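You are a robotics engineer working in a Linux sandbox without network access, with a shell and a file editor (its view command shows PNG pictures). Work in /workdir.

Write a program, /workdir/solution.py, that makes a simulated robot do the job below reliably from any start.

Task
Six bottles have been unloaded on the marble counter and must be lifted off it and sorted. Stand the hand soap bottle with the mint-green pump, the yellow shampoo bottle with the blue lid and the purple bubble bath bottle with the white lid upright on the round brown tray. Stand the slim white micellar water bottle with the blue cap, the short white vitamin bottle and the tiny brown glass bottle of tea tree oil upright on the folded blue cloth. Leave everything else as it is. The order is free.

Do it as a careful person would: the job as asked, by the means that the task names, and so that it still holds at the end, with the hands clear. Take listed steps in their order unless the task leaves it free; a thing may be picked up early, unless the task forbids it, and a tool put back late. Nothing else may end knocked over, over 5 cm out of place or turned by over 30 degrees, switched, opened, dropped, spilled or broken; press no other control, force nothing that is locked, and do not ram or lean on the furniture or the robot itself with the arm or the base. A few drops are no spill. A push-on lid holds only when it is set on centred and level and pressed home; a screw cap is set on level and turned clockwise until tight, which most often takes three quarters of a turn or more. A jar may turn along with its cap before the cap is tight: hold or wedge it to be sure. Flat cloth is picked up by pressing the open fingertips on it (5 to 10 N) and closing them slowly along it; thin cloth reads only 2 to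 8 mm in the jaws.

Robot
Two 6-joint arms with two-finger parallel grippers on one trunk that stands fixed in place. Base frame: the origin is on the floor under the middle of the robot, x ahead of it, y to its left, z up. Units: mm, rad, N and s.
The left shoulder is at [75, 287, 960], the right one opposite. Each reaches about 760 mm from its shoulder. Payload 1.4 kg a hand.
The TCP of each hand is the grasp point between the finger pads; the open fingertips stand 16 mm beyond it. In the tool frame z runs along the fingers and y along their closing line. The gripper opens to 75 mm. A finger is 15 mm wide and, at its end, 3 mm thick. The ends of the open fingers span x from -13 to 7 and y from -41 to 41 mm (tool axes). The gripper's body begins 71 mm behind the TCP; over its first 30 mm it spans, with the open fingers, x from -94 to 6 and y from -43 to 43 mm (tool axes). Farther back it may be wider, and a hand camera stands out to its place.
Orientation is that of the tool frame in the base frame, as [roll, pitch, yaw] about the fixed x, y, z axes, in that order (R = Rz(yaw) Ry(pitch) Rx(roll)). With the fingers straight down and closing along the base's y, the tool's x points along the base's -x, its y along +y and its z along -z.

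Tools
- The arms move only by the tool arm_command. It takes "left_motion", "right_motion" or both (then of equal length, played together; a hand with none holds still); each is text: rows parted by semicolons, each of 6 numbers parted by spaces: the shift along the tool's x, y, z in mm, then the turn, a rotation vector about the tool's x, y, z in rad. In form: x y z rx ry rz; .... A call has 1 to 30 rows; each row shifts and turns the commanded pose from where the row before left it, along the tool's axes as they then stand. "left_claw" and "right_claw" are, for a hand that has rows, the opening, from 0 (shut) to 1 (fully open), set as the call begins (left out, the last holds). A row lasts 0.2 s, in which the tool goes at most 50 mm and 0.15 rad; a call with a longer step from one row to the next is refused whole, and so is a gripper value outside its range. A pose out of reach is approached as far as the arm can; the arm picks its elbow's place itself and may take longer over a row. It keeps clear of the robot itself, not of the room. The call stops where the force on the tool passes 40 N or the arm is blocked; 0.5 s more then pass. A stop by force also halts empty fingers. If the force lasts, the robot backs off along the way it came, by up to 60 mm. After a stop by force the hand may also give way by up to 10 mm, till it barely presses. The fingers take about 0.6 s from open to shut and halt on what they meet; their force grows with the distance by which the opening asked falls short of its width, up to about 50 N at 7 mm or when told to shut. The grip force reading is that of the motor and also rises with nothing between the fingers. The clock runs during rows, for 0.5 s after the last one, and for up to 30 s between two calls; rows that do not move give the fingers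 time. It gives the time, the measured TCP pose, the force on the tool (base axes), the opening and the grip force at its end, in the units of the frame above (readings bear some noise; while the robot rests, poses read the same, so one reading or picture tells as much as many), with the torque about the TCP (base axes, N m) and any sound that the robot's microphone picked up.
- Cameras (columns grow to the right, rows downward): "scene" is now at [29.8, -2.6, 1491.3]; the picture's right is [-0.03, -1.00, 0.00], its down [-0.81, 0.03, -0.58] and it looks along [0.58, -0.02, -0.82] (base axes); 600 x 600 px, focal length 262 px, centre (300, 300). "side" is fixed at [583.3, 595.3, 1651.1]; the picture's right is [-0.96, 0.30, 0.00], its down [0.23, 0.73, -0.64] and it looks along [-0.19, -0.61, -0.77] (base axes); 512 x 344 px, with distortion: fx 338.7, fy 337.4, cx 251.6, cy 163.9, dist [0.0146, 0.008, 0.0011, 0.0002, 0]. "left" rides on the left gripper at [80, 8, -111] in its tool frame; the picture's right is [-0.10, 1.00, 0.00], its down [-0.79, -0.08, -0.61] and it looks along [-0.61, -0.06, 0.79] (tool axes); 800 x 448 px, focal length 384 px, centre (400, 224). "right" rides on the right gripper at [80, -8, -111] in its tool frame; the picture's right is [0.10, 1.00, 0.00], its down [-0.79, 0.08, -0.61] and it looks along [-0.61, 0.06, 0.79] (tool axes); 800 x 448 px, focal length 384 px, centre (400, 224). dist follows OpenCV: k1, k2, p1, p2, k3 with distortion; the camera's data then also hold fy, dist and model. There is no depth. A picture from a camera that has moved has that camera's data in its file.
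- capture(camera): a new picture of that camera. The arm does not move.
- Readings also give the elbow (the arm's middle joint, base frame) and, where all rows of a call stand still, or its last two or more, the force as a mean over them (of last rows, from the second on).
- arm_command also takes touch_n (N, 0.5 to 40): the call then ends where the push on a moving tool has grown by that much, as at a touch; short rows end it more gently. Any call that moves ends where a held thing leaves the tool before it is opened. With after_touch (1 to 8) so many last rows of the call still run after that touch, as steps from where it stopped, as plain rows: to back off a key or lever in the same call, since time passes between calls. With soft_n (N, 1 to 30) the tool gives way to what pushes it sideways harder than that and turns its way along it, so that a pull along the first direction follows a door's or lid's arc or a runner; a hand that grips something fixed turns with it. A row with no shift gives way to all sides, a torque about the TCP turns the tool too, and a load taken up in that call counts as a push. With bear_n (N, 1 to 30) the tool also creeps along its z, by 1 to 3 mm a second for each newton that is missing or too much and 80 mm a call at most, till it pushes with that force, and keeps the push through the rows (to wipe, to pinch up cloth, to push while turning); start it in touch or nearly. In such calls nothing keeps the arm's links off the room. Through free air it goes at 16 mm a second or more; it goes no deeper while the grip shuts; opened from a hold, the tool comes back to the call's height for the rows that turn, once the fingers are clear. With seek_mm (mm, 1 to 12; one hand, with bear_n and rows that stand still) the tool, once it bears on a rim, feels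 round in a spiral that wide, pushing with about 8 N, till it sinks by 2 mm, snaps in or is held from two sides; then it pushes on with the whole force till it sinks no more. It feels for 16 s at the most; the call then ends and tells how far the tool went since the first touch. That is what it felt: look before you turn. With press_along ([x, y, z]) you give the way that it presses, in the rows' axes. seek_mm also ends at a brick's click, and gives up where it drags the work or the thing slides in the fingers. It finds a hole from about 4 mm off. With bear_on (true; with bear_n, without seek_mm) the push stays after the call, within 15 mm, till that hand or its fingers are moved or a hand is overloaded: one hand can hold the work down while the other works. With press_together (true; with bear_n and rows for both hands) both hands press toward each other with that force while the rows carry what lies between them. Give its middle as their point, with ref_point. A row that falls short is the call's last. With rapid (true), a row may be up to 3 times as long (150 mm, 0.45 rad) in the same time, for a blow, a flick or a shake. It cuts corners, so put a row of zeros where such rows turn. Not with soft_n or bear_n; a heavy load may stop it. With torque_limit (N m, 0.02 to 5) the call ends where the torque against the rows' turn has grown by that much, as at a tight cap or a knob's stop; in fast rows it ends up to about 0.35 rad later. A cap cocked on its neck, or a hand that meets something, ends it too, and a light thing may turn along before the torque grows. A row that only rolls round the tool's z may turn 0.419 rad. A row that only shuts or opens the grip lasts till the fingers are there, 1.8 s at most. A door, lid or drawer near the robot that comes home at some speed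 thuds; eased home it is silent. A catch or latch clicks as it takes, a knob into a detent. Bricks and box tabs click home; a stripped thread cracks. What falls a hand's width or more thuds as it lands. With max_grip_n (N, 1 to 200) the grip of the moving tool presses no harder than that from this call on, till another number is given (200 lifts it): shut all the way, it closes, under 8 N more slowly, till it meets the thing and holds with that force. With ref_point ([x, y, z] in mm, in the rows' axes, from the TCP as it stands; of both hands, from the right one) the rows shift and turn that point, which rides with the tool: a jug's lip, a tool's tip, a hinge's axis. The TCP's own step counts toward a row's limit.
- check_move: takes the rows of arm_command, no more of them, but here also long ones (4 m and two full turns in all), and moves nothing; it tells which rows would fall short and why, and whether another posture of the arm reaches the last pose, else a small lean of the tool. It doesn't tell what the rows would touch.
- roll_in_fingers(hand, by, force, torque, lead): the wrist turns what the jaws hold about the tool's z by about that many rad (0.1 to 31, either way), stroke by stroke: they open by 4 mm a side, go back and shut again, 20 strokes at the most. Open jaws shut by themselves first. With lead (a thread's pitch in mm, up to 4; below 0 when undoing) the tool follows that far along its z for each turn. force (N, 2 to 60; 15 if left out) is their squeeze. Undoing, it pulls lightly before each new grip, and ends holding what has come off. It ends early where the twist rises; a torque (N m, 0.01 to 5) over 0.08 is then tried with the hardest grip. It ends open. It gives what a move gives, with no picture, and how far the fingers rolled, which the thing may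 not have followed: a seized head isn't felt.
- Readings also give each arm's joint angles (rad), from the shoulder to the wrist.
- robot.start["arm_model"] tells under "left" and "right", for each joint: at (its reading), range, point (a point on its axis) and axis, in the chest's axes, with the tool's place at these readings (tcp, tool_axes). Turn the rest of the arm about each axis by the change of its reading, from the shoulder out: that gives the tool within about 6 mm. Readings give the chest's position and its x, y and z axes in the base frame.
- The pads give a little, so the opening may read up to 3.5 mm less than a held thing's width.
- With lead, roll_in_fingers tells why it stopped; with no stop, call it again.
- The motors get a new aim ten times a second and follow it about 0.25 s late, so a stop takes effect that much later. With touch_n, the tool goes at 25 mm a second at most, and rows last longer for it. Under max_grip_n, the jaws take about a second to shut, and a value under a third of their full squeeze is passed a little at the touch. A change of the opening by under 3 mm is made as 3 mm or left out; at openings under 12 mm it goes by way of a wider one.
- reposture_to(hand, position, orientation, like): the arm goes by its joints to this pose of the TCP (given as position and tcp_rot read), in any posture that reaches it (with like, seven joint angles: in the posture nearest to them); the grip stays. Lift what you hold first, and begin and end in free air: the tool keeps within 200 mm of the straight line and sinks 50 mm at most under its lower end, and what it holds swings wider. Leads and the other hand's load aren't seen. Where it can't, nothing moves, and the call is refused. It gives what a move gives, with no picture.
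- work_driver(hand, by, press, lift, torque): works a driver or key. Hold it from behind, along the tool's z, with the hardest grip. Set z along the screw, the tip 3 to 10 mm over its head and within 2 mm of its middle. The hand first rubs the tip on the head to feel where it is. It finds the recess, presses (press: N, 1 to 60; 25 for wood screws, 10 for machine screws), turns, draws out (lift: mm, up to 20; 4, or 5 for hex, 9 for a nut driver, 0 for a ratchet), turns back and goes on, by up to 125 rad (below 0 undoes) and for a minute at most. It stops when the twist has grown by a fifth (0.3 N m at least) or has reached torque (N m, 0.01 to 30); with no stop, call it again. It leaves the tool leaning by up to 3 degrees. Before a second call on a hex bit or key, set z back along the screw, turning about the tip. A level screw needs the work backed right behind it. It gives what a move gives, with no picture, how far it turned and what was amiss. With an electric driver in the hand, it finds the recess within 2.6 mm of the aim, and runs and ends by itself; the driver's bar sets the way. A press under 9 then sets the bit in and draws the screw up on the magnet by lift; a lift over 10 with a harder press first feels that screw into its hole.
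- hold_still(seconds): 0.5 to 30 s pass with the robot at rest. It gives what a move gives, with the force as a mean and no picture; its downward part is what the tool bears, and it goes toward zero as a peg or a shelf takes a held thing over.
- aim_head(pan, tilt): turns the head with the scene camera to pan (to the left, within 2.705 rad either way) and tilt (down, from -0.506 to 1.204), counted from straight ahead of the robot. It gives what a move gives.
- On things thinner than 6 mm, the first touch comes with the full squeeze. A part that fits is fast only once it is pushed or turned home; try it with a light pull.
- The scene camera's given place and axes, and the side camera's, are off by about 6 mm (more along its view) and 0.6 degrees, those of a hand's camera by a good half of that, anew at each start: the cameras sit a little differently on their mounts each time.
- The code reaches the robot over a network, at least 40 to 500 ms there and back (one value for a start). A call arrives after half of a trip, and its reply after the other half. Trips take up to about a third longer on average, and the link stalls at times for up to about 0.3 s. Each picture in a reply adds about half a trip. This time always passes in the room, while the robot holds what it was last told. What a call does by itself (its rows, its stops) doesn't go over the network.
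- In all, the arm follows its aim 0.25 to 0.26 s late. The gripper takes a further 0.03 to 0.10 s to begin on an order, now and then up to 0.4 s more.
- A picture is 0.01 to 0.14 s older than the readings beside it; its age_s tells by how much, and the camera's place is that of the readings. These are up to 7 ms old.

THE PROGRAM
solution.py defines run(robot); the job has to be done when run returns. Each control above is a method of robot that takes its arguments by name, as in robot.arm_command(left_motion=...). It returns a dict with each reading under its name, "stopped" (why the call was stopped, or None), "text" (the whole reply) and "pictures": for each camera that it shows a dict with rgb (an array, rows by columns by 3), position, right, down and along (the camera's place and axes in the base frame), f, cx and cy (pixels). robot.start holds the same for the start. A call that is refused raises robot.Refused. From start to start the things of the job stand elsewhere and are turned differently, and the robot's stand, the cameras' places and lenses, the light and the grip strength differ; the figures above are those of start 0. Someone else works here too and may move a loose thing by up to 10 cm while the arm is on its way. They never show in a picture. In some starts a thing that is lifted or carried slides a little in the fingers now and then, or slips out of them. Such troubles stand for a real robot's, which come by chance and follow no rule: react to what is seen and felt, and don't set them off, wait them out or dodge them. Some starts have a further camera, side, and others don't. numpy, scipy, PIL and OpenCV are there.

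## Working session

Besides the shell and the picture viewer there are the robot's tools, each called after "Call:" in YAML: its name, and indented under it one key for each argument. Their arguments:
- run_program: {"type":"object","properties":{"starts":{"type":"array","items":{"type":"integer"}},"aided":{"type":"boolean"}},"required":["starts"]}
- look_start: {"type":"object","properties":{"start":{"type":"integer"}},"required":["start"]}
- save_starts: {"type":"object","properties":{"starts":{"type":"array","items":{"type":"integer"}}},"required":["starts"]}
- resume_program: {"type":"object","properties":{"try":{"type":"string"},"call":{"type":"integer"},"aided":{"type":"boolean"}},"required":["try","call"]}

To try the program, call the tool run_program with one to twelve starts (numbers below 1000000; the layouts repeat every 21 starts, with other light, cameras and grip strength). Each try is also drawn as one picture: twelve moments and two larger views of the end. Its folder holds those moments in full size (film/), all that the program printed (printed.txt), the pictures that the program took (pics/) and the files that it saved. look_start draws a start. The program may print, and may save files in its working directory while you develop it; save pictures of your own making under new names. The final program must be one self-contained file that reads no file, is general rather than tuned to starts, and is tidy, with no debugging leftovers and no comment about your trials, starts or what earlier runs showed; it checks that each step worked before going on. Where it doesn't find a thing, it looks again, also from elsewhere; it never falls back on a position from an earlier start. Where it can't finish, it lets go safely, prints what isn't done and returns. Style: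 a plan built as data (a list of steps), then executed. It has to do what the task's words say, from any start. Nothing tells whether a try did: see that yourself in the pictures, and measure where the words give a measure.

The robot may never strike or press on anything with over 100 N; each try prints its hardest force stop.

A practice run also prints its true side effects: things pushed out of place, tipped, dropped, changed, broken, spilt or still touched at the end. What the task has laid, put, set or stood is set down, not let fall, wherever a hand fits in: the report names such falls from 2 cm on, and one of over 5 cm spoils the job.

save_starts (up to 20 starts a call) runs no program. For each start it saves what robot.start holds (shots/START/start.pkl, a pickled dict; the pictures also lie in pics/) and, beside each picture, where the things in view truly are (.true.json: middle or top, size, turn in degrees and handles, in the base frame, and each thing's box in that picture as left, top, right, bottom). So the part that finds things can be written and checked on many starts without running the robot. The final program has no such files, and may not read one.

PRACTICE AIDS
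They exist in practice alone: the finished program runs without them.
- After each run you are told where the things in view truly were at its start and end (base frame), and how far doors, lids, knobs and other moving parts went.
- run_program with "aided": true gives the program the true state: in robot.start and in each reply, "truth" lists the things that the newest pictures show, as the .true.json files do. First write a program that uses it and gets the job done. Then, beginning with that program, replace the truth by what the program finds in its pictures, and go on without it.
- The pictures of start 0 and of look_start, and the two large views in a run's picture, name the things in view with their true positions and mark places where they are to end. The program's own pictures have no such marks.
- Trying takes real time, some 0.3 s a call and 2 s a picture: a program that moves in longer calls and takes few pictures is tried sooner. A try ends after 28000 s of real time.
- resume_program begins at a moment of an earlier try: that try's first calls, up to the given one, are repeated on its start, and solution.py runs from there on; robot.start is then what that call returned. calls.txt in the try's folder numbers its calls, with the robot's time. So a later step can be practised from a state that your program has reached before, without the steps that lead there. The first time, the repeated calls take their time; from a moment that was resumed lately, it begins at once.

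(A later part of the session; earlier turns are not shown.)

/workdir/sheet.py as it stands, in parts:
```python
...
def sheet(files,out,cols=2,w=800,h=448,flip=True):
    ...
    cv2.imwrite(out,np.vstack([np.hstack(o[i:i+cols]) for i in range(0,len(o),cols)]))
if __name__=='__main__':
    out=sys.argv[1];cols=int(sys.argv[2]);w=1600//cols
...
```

View /workdir/runs/004_start0/film.png

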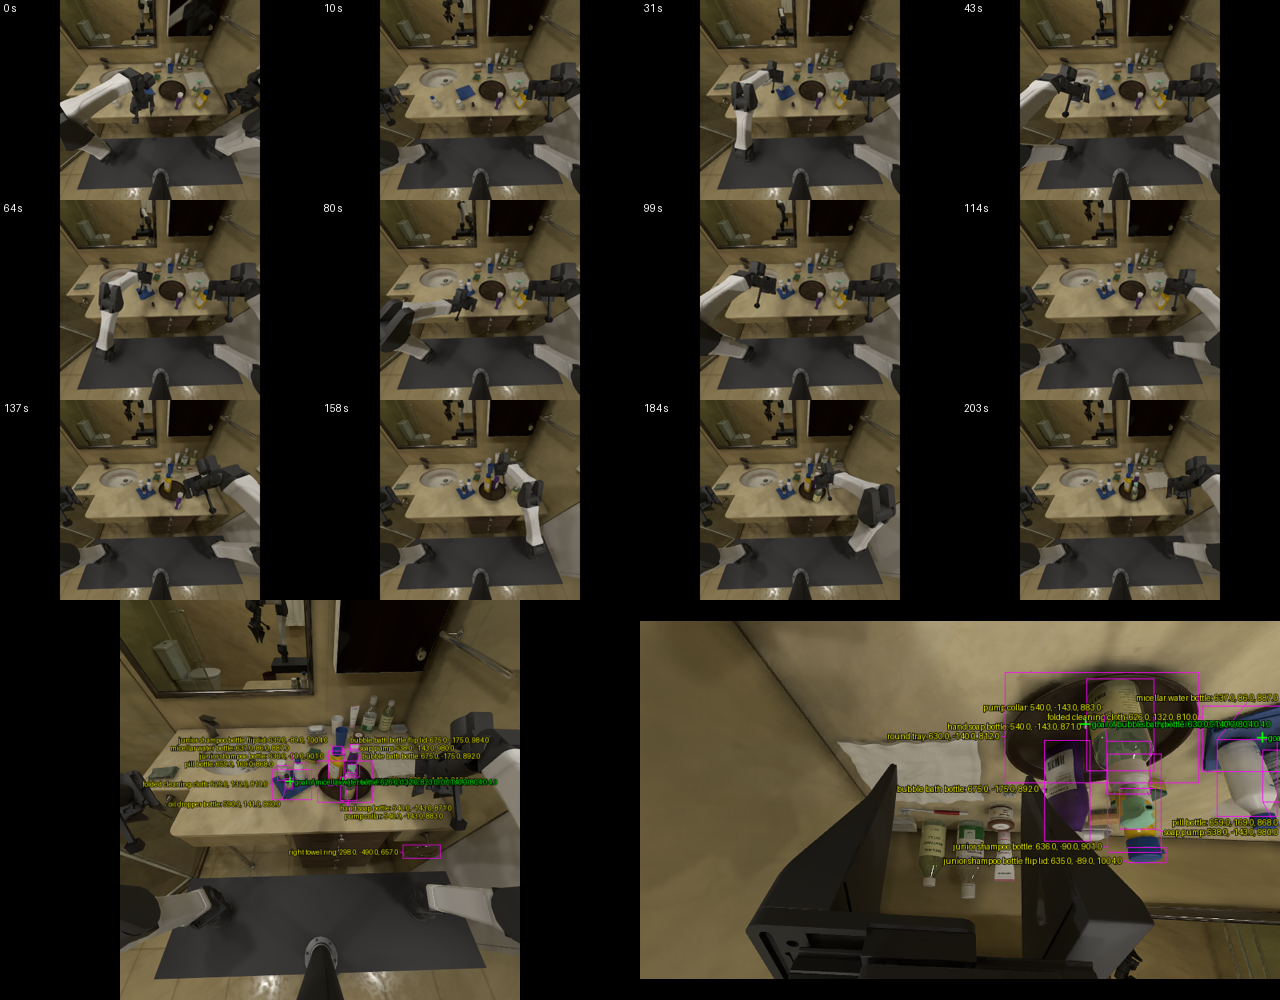

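```bash
cd /workdir; grep -v "^      dz" runs/004_start0/printed.txt | cut -c1-170 | sed 's/ None F/ F/' | sed -n '150,215p' | grep -E "TRUE|=|th |TEXT"; cat > tags.py <<'E'
import pickle,sys,glob,os
def tags(run):
    L=pickle.load(open(run+'/log.pkl','rb'))
    caps=[r for r in L if 'tag' in r]
    fs=sorted(f for f in glob.glob(run+'/pics/*.png') if not os.path.basename(f).startswith('000'))
    assert len(fs)==len(caps),(len(fs),len(caps))
    return [(r['tag'],f,r) for r,f in zip(caps,fs)]
E
python3 -c "
from tags import *; from sheet import sheet
T=tags('runs/004_start0')
sheet([f for t,f,r in T if 'soap' in t and r['cam']!='scene'],'v/a.png',3,533,299)
sheet([f for t,f,r in T if t.split()[0] in('near','lift') and 'soap' not in t],'v/b.png',3,533,299)
"
```

```text
th 53 r 399.50093867223893 620.2903879346998
      TRUE bubble bath bottle [436.0, -165.0, 888.0] tilt 0 yaw 151.0 [800.0, 975.0] rel [  0.8  -0.4 -79.4]
      TRUE bubble bath bottle [436.0, -165.0, 888.0] tilt 0 yaw 150.0 [800.0, 976.0] rel [  0.   -0.3 -80.1]
      TRUE bubble bath bottle [422.0, -170.0, 914.0] tilt 4 yaw 150.0 [823.0, 1004.0] rel [ -5.1  -3.2 -80.8]
      TRUE bubble bath bottle [596.0, -188.0, 919.0] tilt 4 yaw 142.0 [829.0, 1009.0] rel [ -4.6   1.8 -80.3]
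      TRUE bubble bath bottle [665.0, -177.0, 910.0] tilt 3 yaw 141.0 [820.0, 999.0] rel [ -4.3   1.9 -80.4]
      TRUE bubble bath bottle [676.0, -176.0, 892.0] tilt 1 yaw 141.0 [804.0, 980.0] rel [ -0.4   2.7 -80.8]
      TRUE bubble bath bottle [675.0, -175.0, 892.0] tilt 0 yaw 141.0 [804.0, 979.0] rel [ -2.    3.3 -80.1]
      TRUE bubble bath bottle [675.0, -175.0, 892.0] tilt 0 yaw 141.0 [804.0, 979.0] rel [  65.9   16.5 -103.3]
===== hand soap bottle
th 45 r 512.4451190127583 541.6304046246273
      TRUE hand soap bottle [570.0, -350.0, 867.0] tilt 0 yaw -90.0 [800.0, 935.0] rel [ -0.6   0.1 -74.3]
      TRUE hand soap bottle [569.0, -339.0, 871.0] tilt 9 yaw -86.0 [799.0, 943.0] rel [ -2.7  11.6 -71.2]
      TRUE hand soap bottle [551.0, -337.0, 891.0] tilt 10 yaw -87.0 [817.0, 965.0] rel [ -8.3  11.5 -72.6]
      TRUE hand soap bottle [504.0, -167.0, 895.0] tilt 10 yaw -65.0 [821.0, 969.0] rel [-11.7   4.9 -72.5]
      TRUE hand soap bottle [570.0, -148.0, 891.0] tilt 10 yaw -65.0 [817.0, 965.0] rel [-10.9   5.2 -73.4]
      TRUE hand soap bottle [578.0, -146.0, 875.0] tilt 9 yaw -64.0 [802.0, 947.0] rel [ -9.5   5.  -72.1]
```

View /workdir/v/a.png

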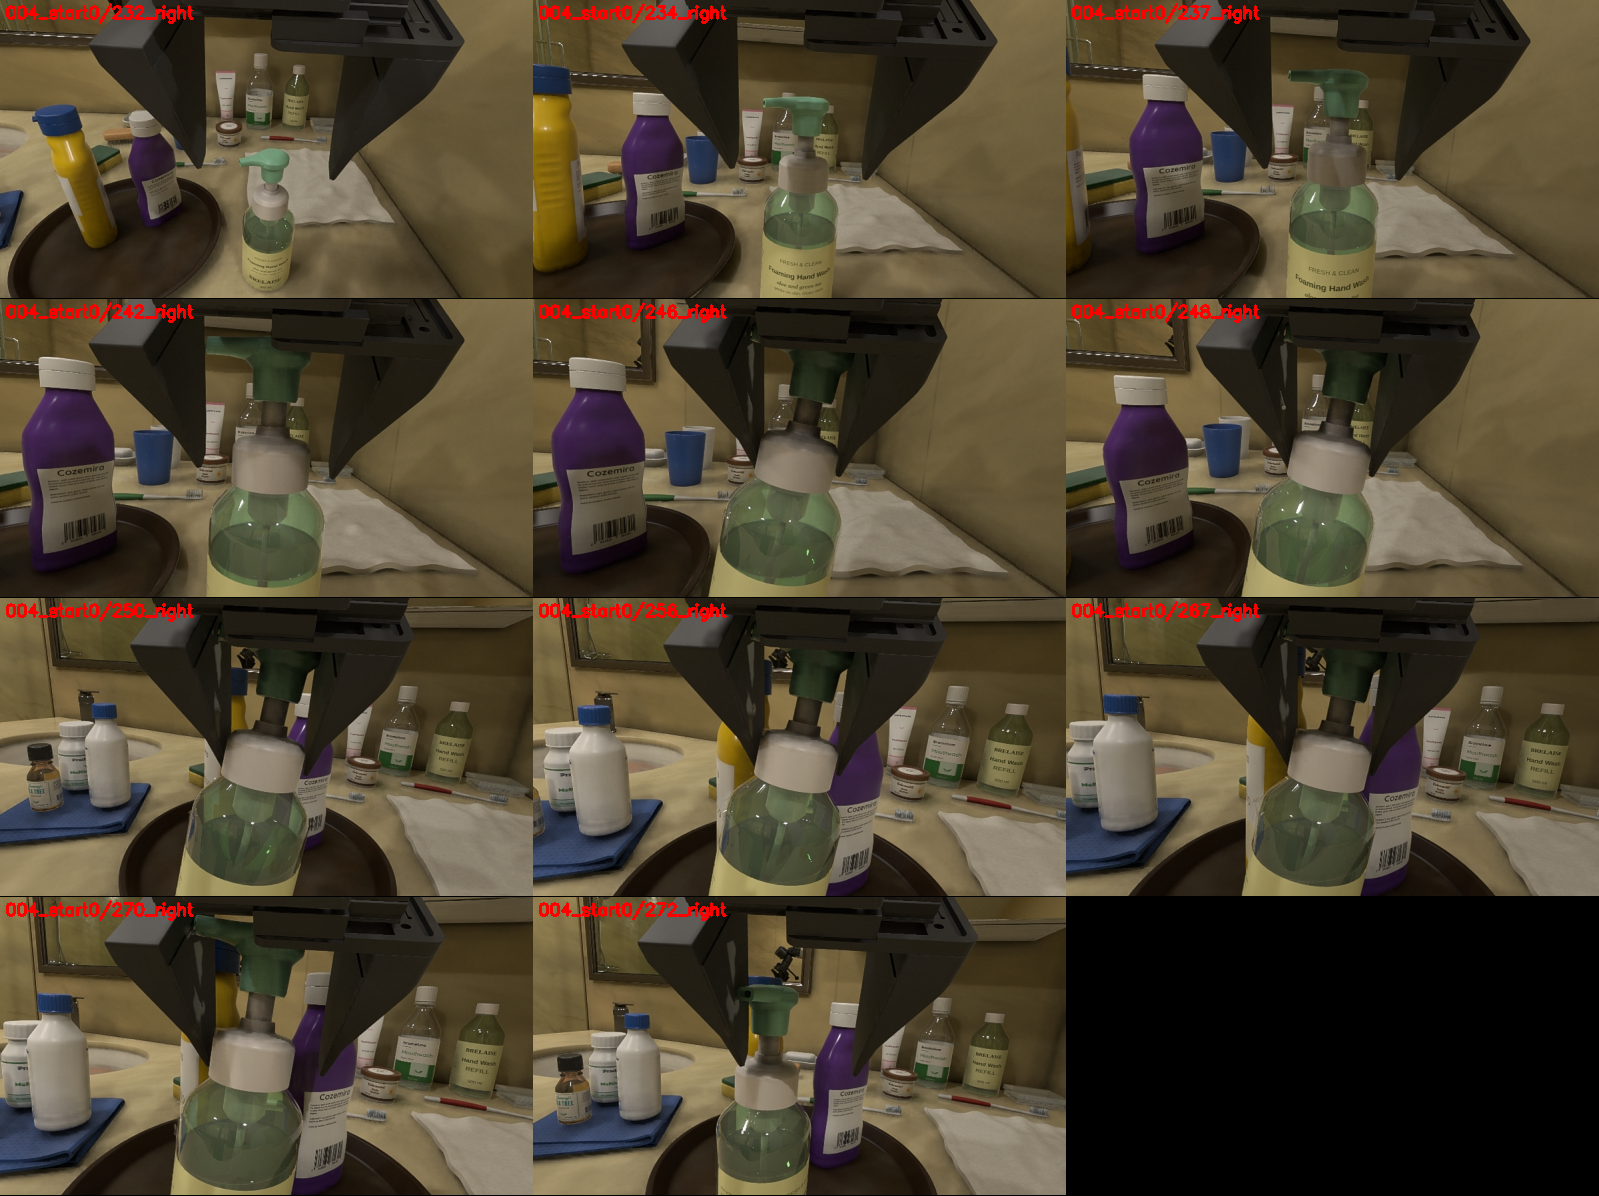

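View /workdir/v/b.png

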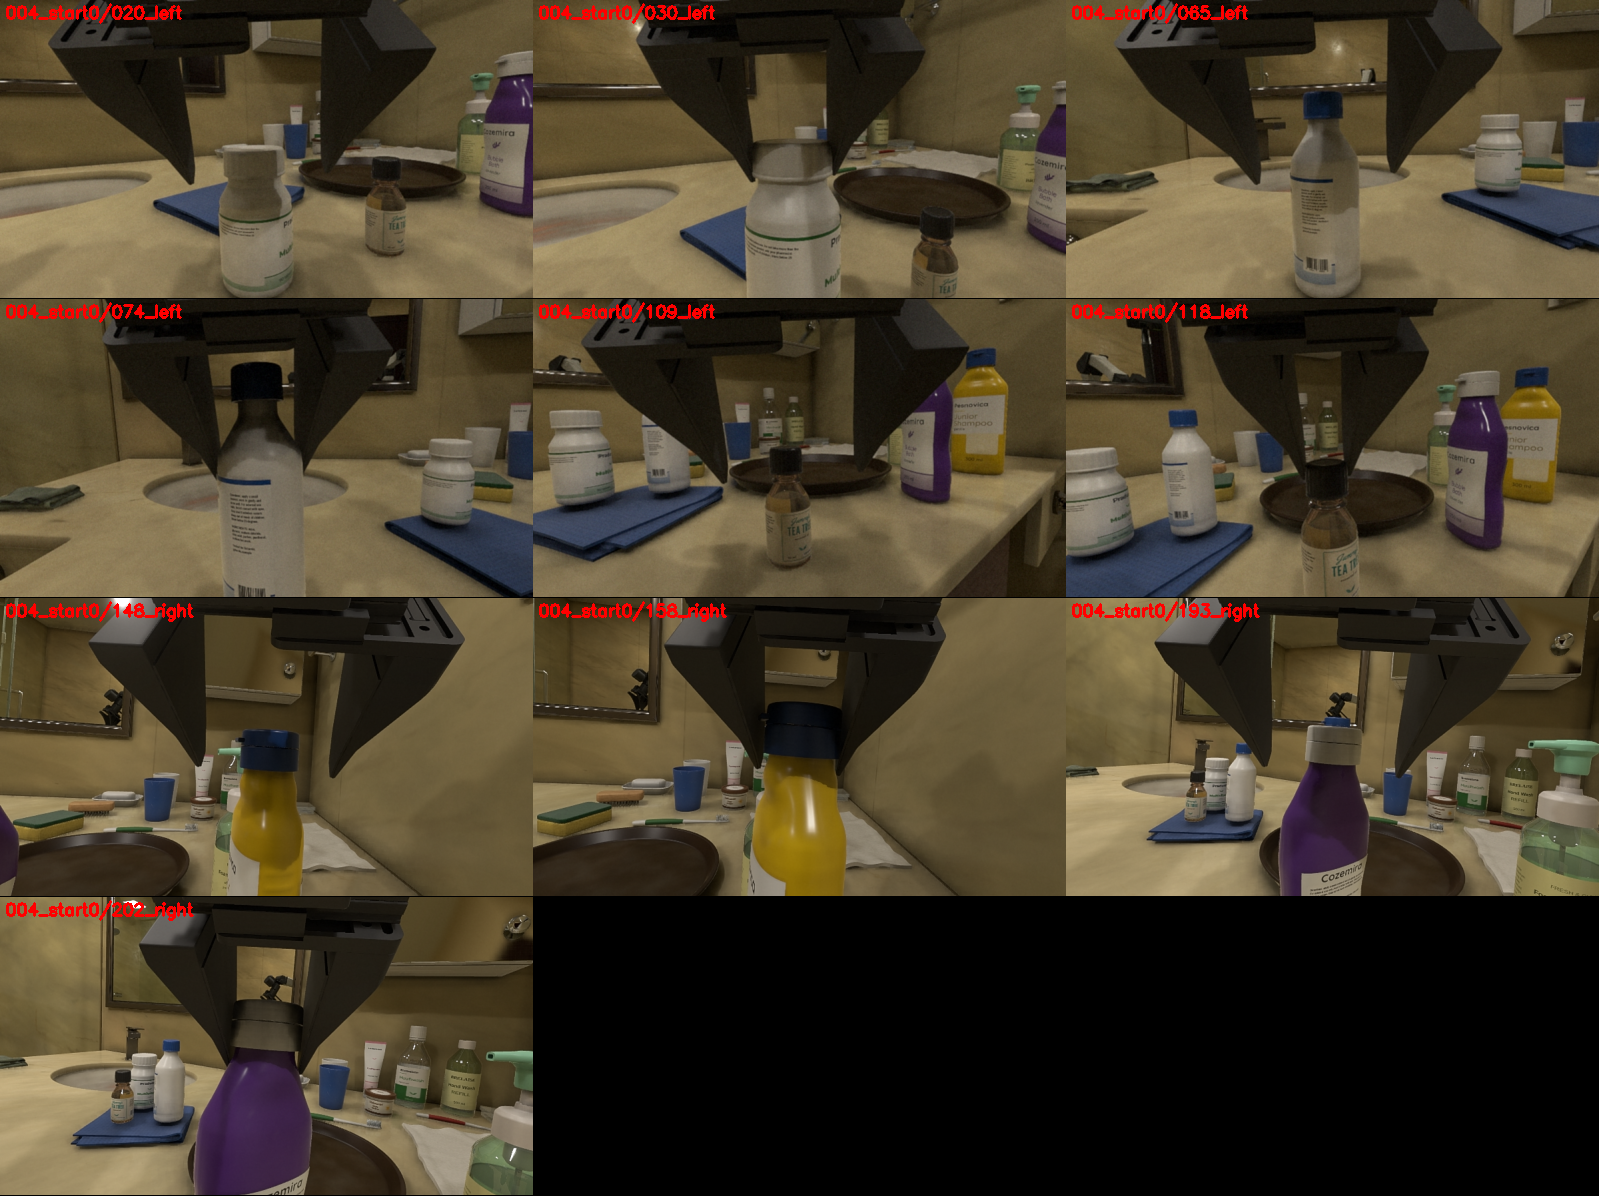

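```bash
cd /workdir; python3 - <<'E'
import pickle,numpy as np
L=pickle.load(open('runs/004_start0/log.pkl','rb'))
seen={}
for r in L:
    for t in r.get('truth',[]):
        k=(t['name'],str(t.get('size')))
        if k not in seen: seen[k]=t; print({a:b for a,b in t.items() if a not in('box','boxes')})
print([ (t['name'],[k for k in t if k not in ('name','centre','size','yaw','tilt','foot_top_z')]) for t in L[1]['truth']][:3])
E
python3 - <<'E'
import cv2
im=cv2.imread('/workdir/shots/13/pics/000_side.png')[0:200,140:380]
a=cv2.resize(im,None,fx=4,fy=4,interpolation=cv2.INTER_CUBIC)
im=cv2.imread('/workdir/shots/20/pics/000_side.png')[0:200,270:450]
b=cv2.resize(im,None,fx=4,fy=4,interpolation=cv2.INTER_CUBIC)
import numpy as np
c=np.hstack([a,b]); c=(255*(c/255.)**.55).astype('uint8')
cv2.imwrite('/workdir/v/a.png',c)
E
```

```text
{'name': 'hand soap bottle', 'centre': [570.0, -350.0, 867.0], 'size': [65.0, 65.0, 135.0], 'yaw': -90.0, 'tilt': 0, 'foot_top_z': [800.0, 935.0]}
{'name': 'round tray', 'top': [630.0, -140.0, 804.0], 'size': [170.0, 170.0], 'yaw': -90.0}
{'name': 'junior shampoo bottle', 'centre': [439.0, -358.0, 897.0], 'size': [76.0, 44.0, 195.0], 'yaw': -172.0, 'tilt': 0, 'foot_top_z': [800.0, 995.0]}
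{'name': 'bubble bath bottle', 'centre': [436.0, -165.0, 888.0], 'size': [68.0, 42.0, 175.0], 'yaw': 151.0, 'tilt': 0, 'foot_top_z': [800.0, 975.0]}
{'name': 'oil dropper bottle', 'centre': [430.0, 50.0, 840.0], 'size': [32.0, 32.0, 80.0], 'yaw': -90.0, 'tilt': 0, 'foot_top_z': [800.0, 880.0]}
{'name': 'folded cleaning cloth', 'centre': [613.0, 137.0, 810.0], 'size': [161.0, 168.0, 20.0], 'yaw': -63.0, 'tilt': 0, 'foot_top_z': [799.0, 821.0]}
{'name': 'pill bottle', 'centre': [439.0, 168.0, 848.0], 'size': [52.0, 52.0, 96.0], 'yaw': -32.0, 'tilt': 0, 'foot_top_z': [800.0, 896.0]}
{'name': 'micellar water bottle', 'centre': [464.0, 378.0, 866.0], 'size': [48.0, 48.0, 133.0], 'yaw': 175.0, 'tilt': 0, 'foot_top_z': [800.0, 933.0]}
{'name': 'lid', 'centre': [439.0, 168.0, 890.0], 'size': [44.0, 44.0, 18.0], 'yaw': -32.0, 'tilt': 0, 'foot_top_z': [881.0, 899.0]}
{'name': 'junior shampoo bottle flip lid', 'centre': [439.0, -358.0, 1000.0], 'handles': [[436.0, -336.0, 996.0]], 'moves': 'turns', 'axis': [0.99, 0.14, 0.0], 'pivot': [442.0, -378.0, 996.0], 'now': -0.0, 'shut_open': [0.0, 150.0]}
{'name': 'lid', 'centre': [430.0, 50.0, 874.0], 'size': [24.0, 24.0, 18.0], 'yaw': -90.0, 'tilt': 0, 'foot_top_z': [865.0, 883.0]}
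{'name': 'lid', 'centre': [464.0, 378.0, 927.0], 'size': [28.0, 28.0, 18.0], 'yaw': 175.0, 'tilt': 0, 'foot_top_z': [918.0, 936.0]}
{'name': 'basin downlight switch', 'centre': [440.0, -598.0, 1200.0], 'handles': [[440.0, -594.0, 1201.0]], 'moves': 'turns', 'axis': [1.0, 0.0, 0.0], 'pivot': [440.0, -600.0, 1200.0], 'now': 5.0, 'shut_open': [-5.0, 5.0]}
{'name': 'soap pump', 'centre': [569.0, -348.0, 976.0], 'handles': [[570.0, -350.0, 993.0]], 'moves': 'slides', 'axis': [0.0, 0.0, -1.0], 'now': -0.0, 'shut_open': [0.0, 12.0]}
{'name': 'pump collar', 'centre': [570.0, -350.0, 879.0], 'size': [43.0, 43.0, 141.0], 'yaw': -90.0, 'tilt': 0, 'foot_top_z': [808.0, 949.0]}
{'name': 'bubble bath bottle flip lid', 'centre': [436.0, -165.0, 980.0], 'handles': [[446.0, -146.0, 977.0]], 'moves': 'turns', 'axis': [0.88, -0.48, 0.0], 'pivot': [427.0, -182.0, 977.0], 'now': -0.0, 'shut_open': [0.0, 150.0]}
{'name': 'sponge', 'centre': [820.0, 20.0, 816.0], 'corners': [[872.0, 33.0, 803.0], [788.0, 63.0, 803.0], [768.0, 7.0, 803.0], [852.0, -24.0, 817.0]], 'top_z': 832.0}
{'name': 'round tray', 'centre': [630.0, -140.0, 812.0], 'size': [278.0, 278.0, 24.0], 'yaw': -90.0, 'tilt': 0, 'foot_top_z': [800.0, 824.0]}
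{'name': 'top drawer unit drawer', 'centre': [532.0, -113.0, 657.0], 'handles': [[363.0, -113.0, 673.0]], 'moves': 'slides', 'axis': [-1.0, 0.0, 0.0], 'now': 0.0, 'shut_open': [0.0, 333.0]}
{'name': 'right towel ring', 'centre': [298.0, -490.0, 657.0], 'handles': [[298.0, -490.0, 581.0]], 'moves': 'turns', 'axis': [0.0, 1.0, 0.0], 'pivot': [298.0, -490.0, 733.0], 'now': 0.0, 'shut_open': [0.0, 90.0]}
{'name': 'face cloth', 'centre': [785.0, -445.0, 804.0], 'corners': [[923.0, -560.0, 805.0], [896.0, -306.0, 806.0], [632.0, -324.0, 805.0], [663.0, -581.0, 803.0]], 'top_z': 810.0, 'own_corners': [[632.0, -324.0, 805.0], [663.0, -581.0, 803.0], [923.0, -560.0, 805.0], [896.0, -306.0, 806.0]], 'lies_open': 1.0}
{'name': 'toothbrush', 'centre': [840.0, -170.0, 808.0], 'size': [190.0, 15.0, 17.0], 'yaw': -82.0, 'tilt': 0, 'foot_top_z': [800.0, 817.0], 'handles': [[835.0, -133.0, 804.0]]}
[('hand soap bottle', []), ('round tray', ['top']), ('junior shampoo bottle', [])]
```

View /workdir/v/a.png

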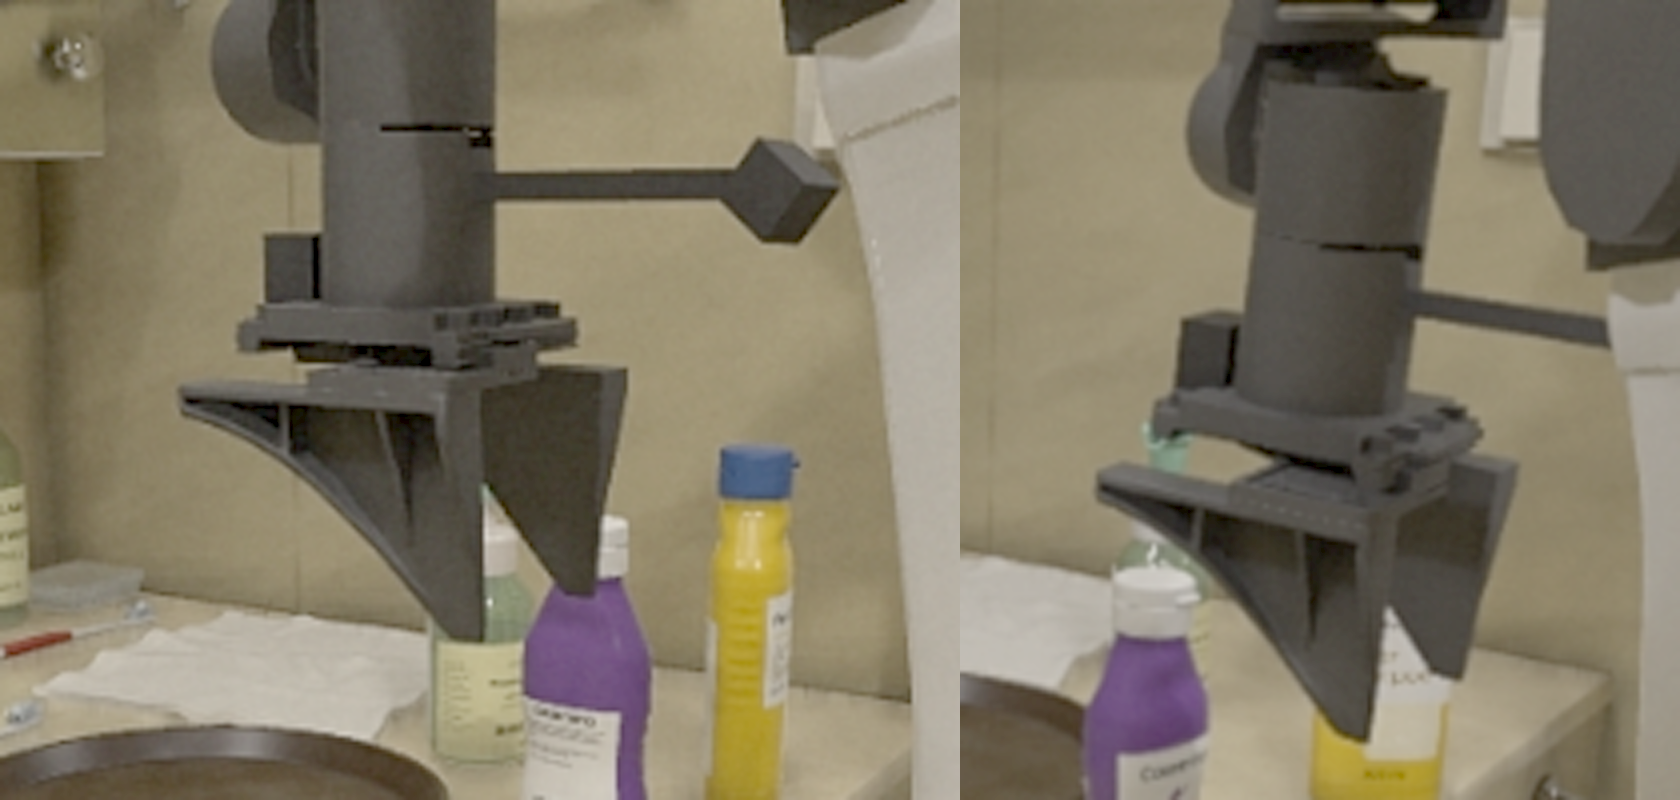

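```bash
cd /workdir; cat > rect.py <<'E'
import cv2,numpy as np,json,sys
def rect(f,xy,H,W=110,k=4,z0=800):
    c=json.load(open(f[:-4]+'.json')); im=cv2.imread(f)
    P=np.array(c['position']); R=np.array([c['right'],c['down'],c['along']])
    d=np.array([*xy,0.])-P; d[2]=0; d/=np.linalg.norm(d); s=np.array([d[1],-d[0],0])
    u,z=np.meshgrid(np.arange(-W/2,W/2,1/k),np.arange(210,-10,-1/k))
    X=np.array([*xy,z0])+u[...,None]*s+z[...,None]*np.array([0,0,1.])
    q=(X-P)@R.T
    o=cv2.remap(im,(c['cx']+c['f']*q[...,0]/q[...,2]-.5).astype('f4'),(c['cy']+c['f']*q[...,1]/q[...,2]-.5).astype('f4'),cv2.INTER_CUBIC)
    o=(255*(o/255.)**.7).astype('uint8')
    g=o.copy()
    for zz in range(0,211,10):
        y=int((210-zz)*k); cv2.line(g,(0,y),(o.shape[1],y),(0,0,255),1); cv2.putText(o,str(zz),(0,y),0,.4,(255,255,255));cv2.putText(g,str(zz),(0,y),0,.4,(255,255,255))
    for uu in range(-50,51,10):
        x=int((uu+W/2)*k); cv2.line(g,(x,0),(x,o.shape[0]),(0,0,255) if uu else (0,255,0),1)
    return cv2.addWeighted(o,.75,g,.25,0)
if __name__=='__main__':
    from tags import tags
    T={t:f for t,f,r in tags('runs/004_start0') if r['cam']!='scene'}
    A='runs/003_start0/pics/'
    cv2.imwrite('v/a.png',np.hstack([rect(A+'017_left.png',(439,168),0,90),rect(A+'020_left.png',(430,50),0,70),rect(A+'026_left.png',(464,378),0,90),rect(T['pre hand soap bottle'],(570,-350),0,110)]))
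    cv2.imwrite('v/b.png',np.hstack([rect(A+'020_left.png',(439,-358),0,100),rect(T['pre junior shampoo bottle'],(439,-358),0,90),rect(T['near hand soap bottle'],(675,-175),0,100,z0=804),rect(T['near hand soap bottle'],(636,-90),0,90,z0=804)]))
E
python3 rect.py
```

```text
(no output)
```

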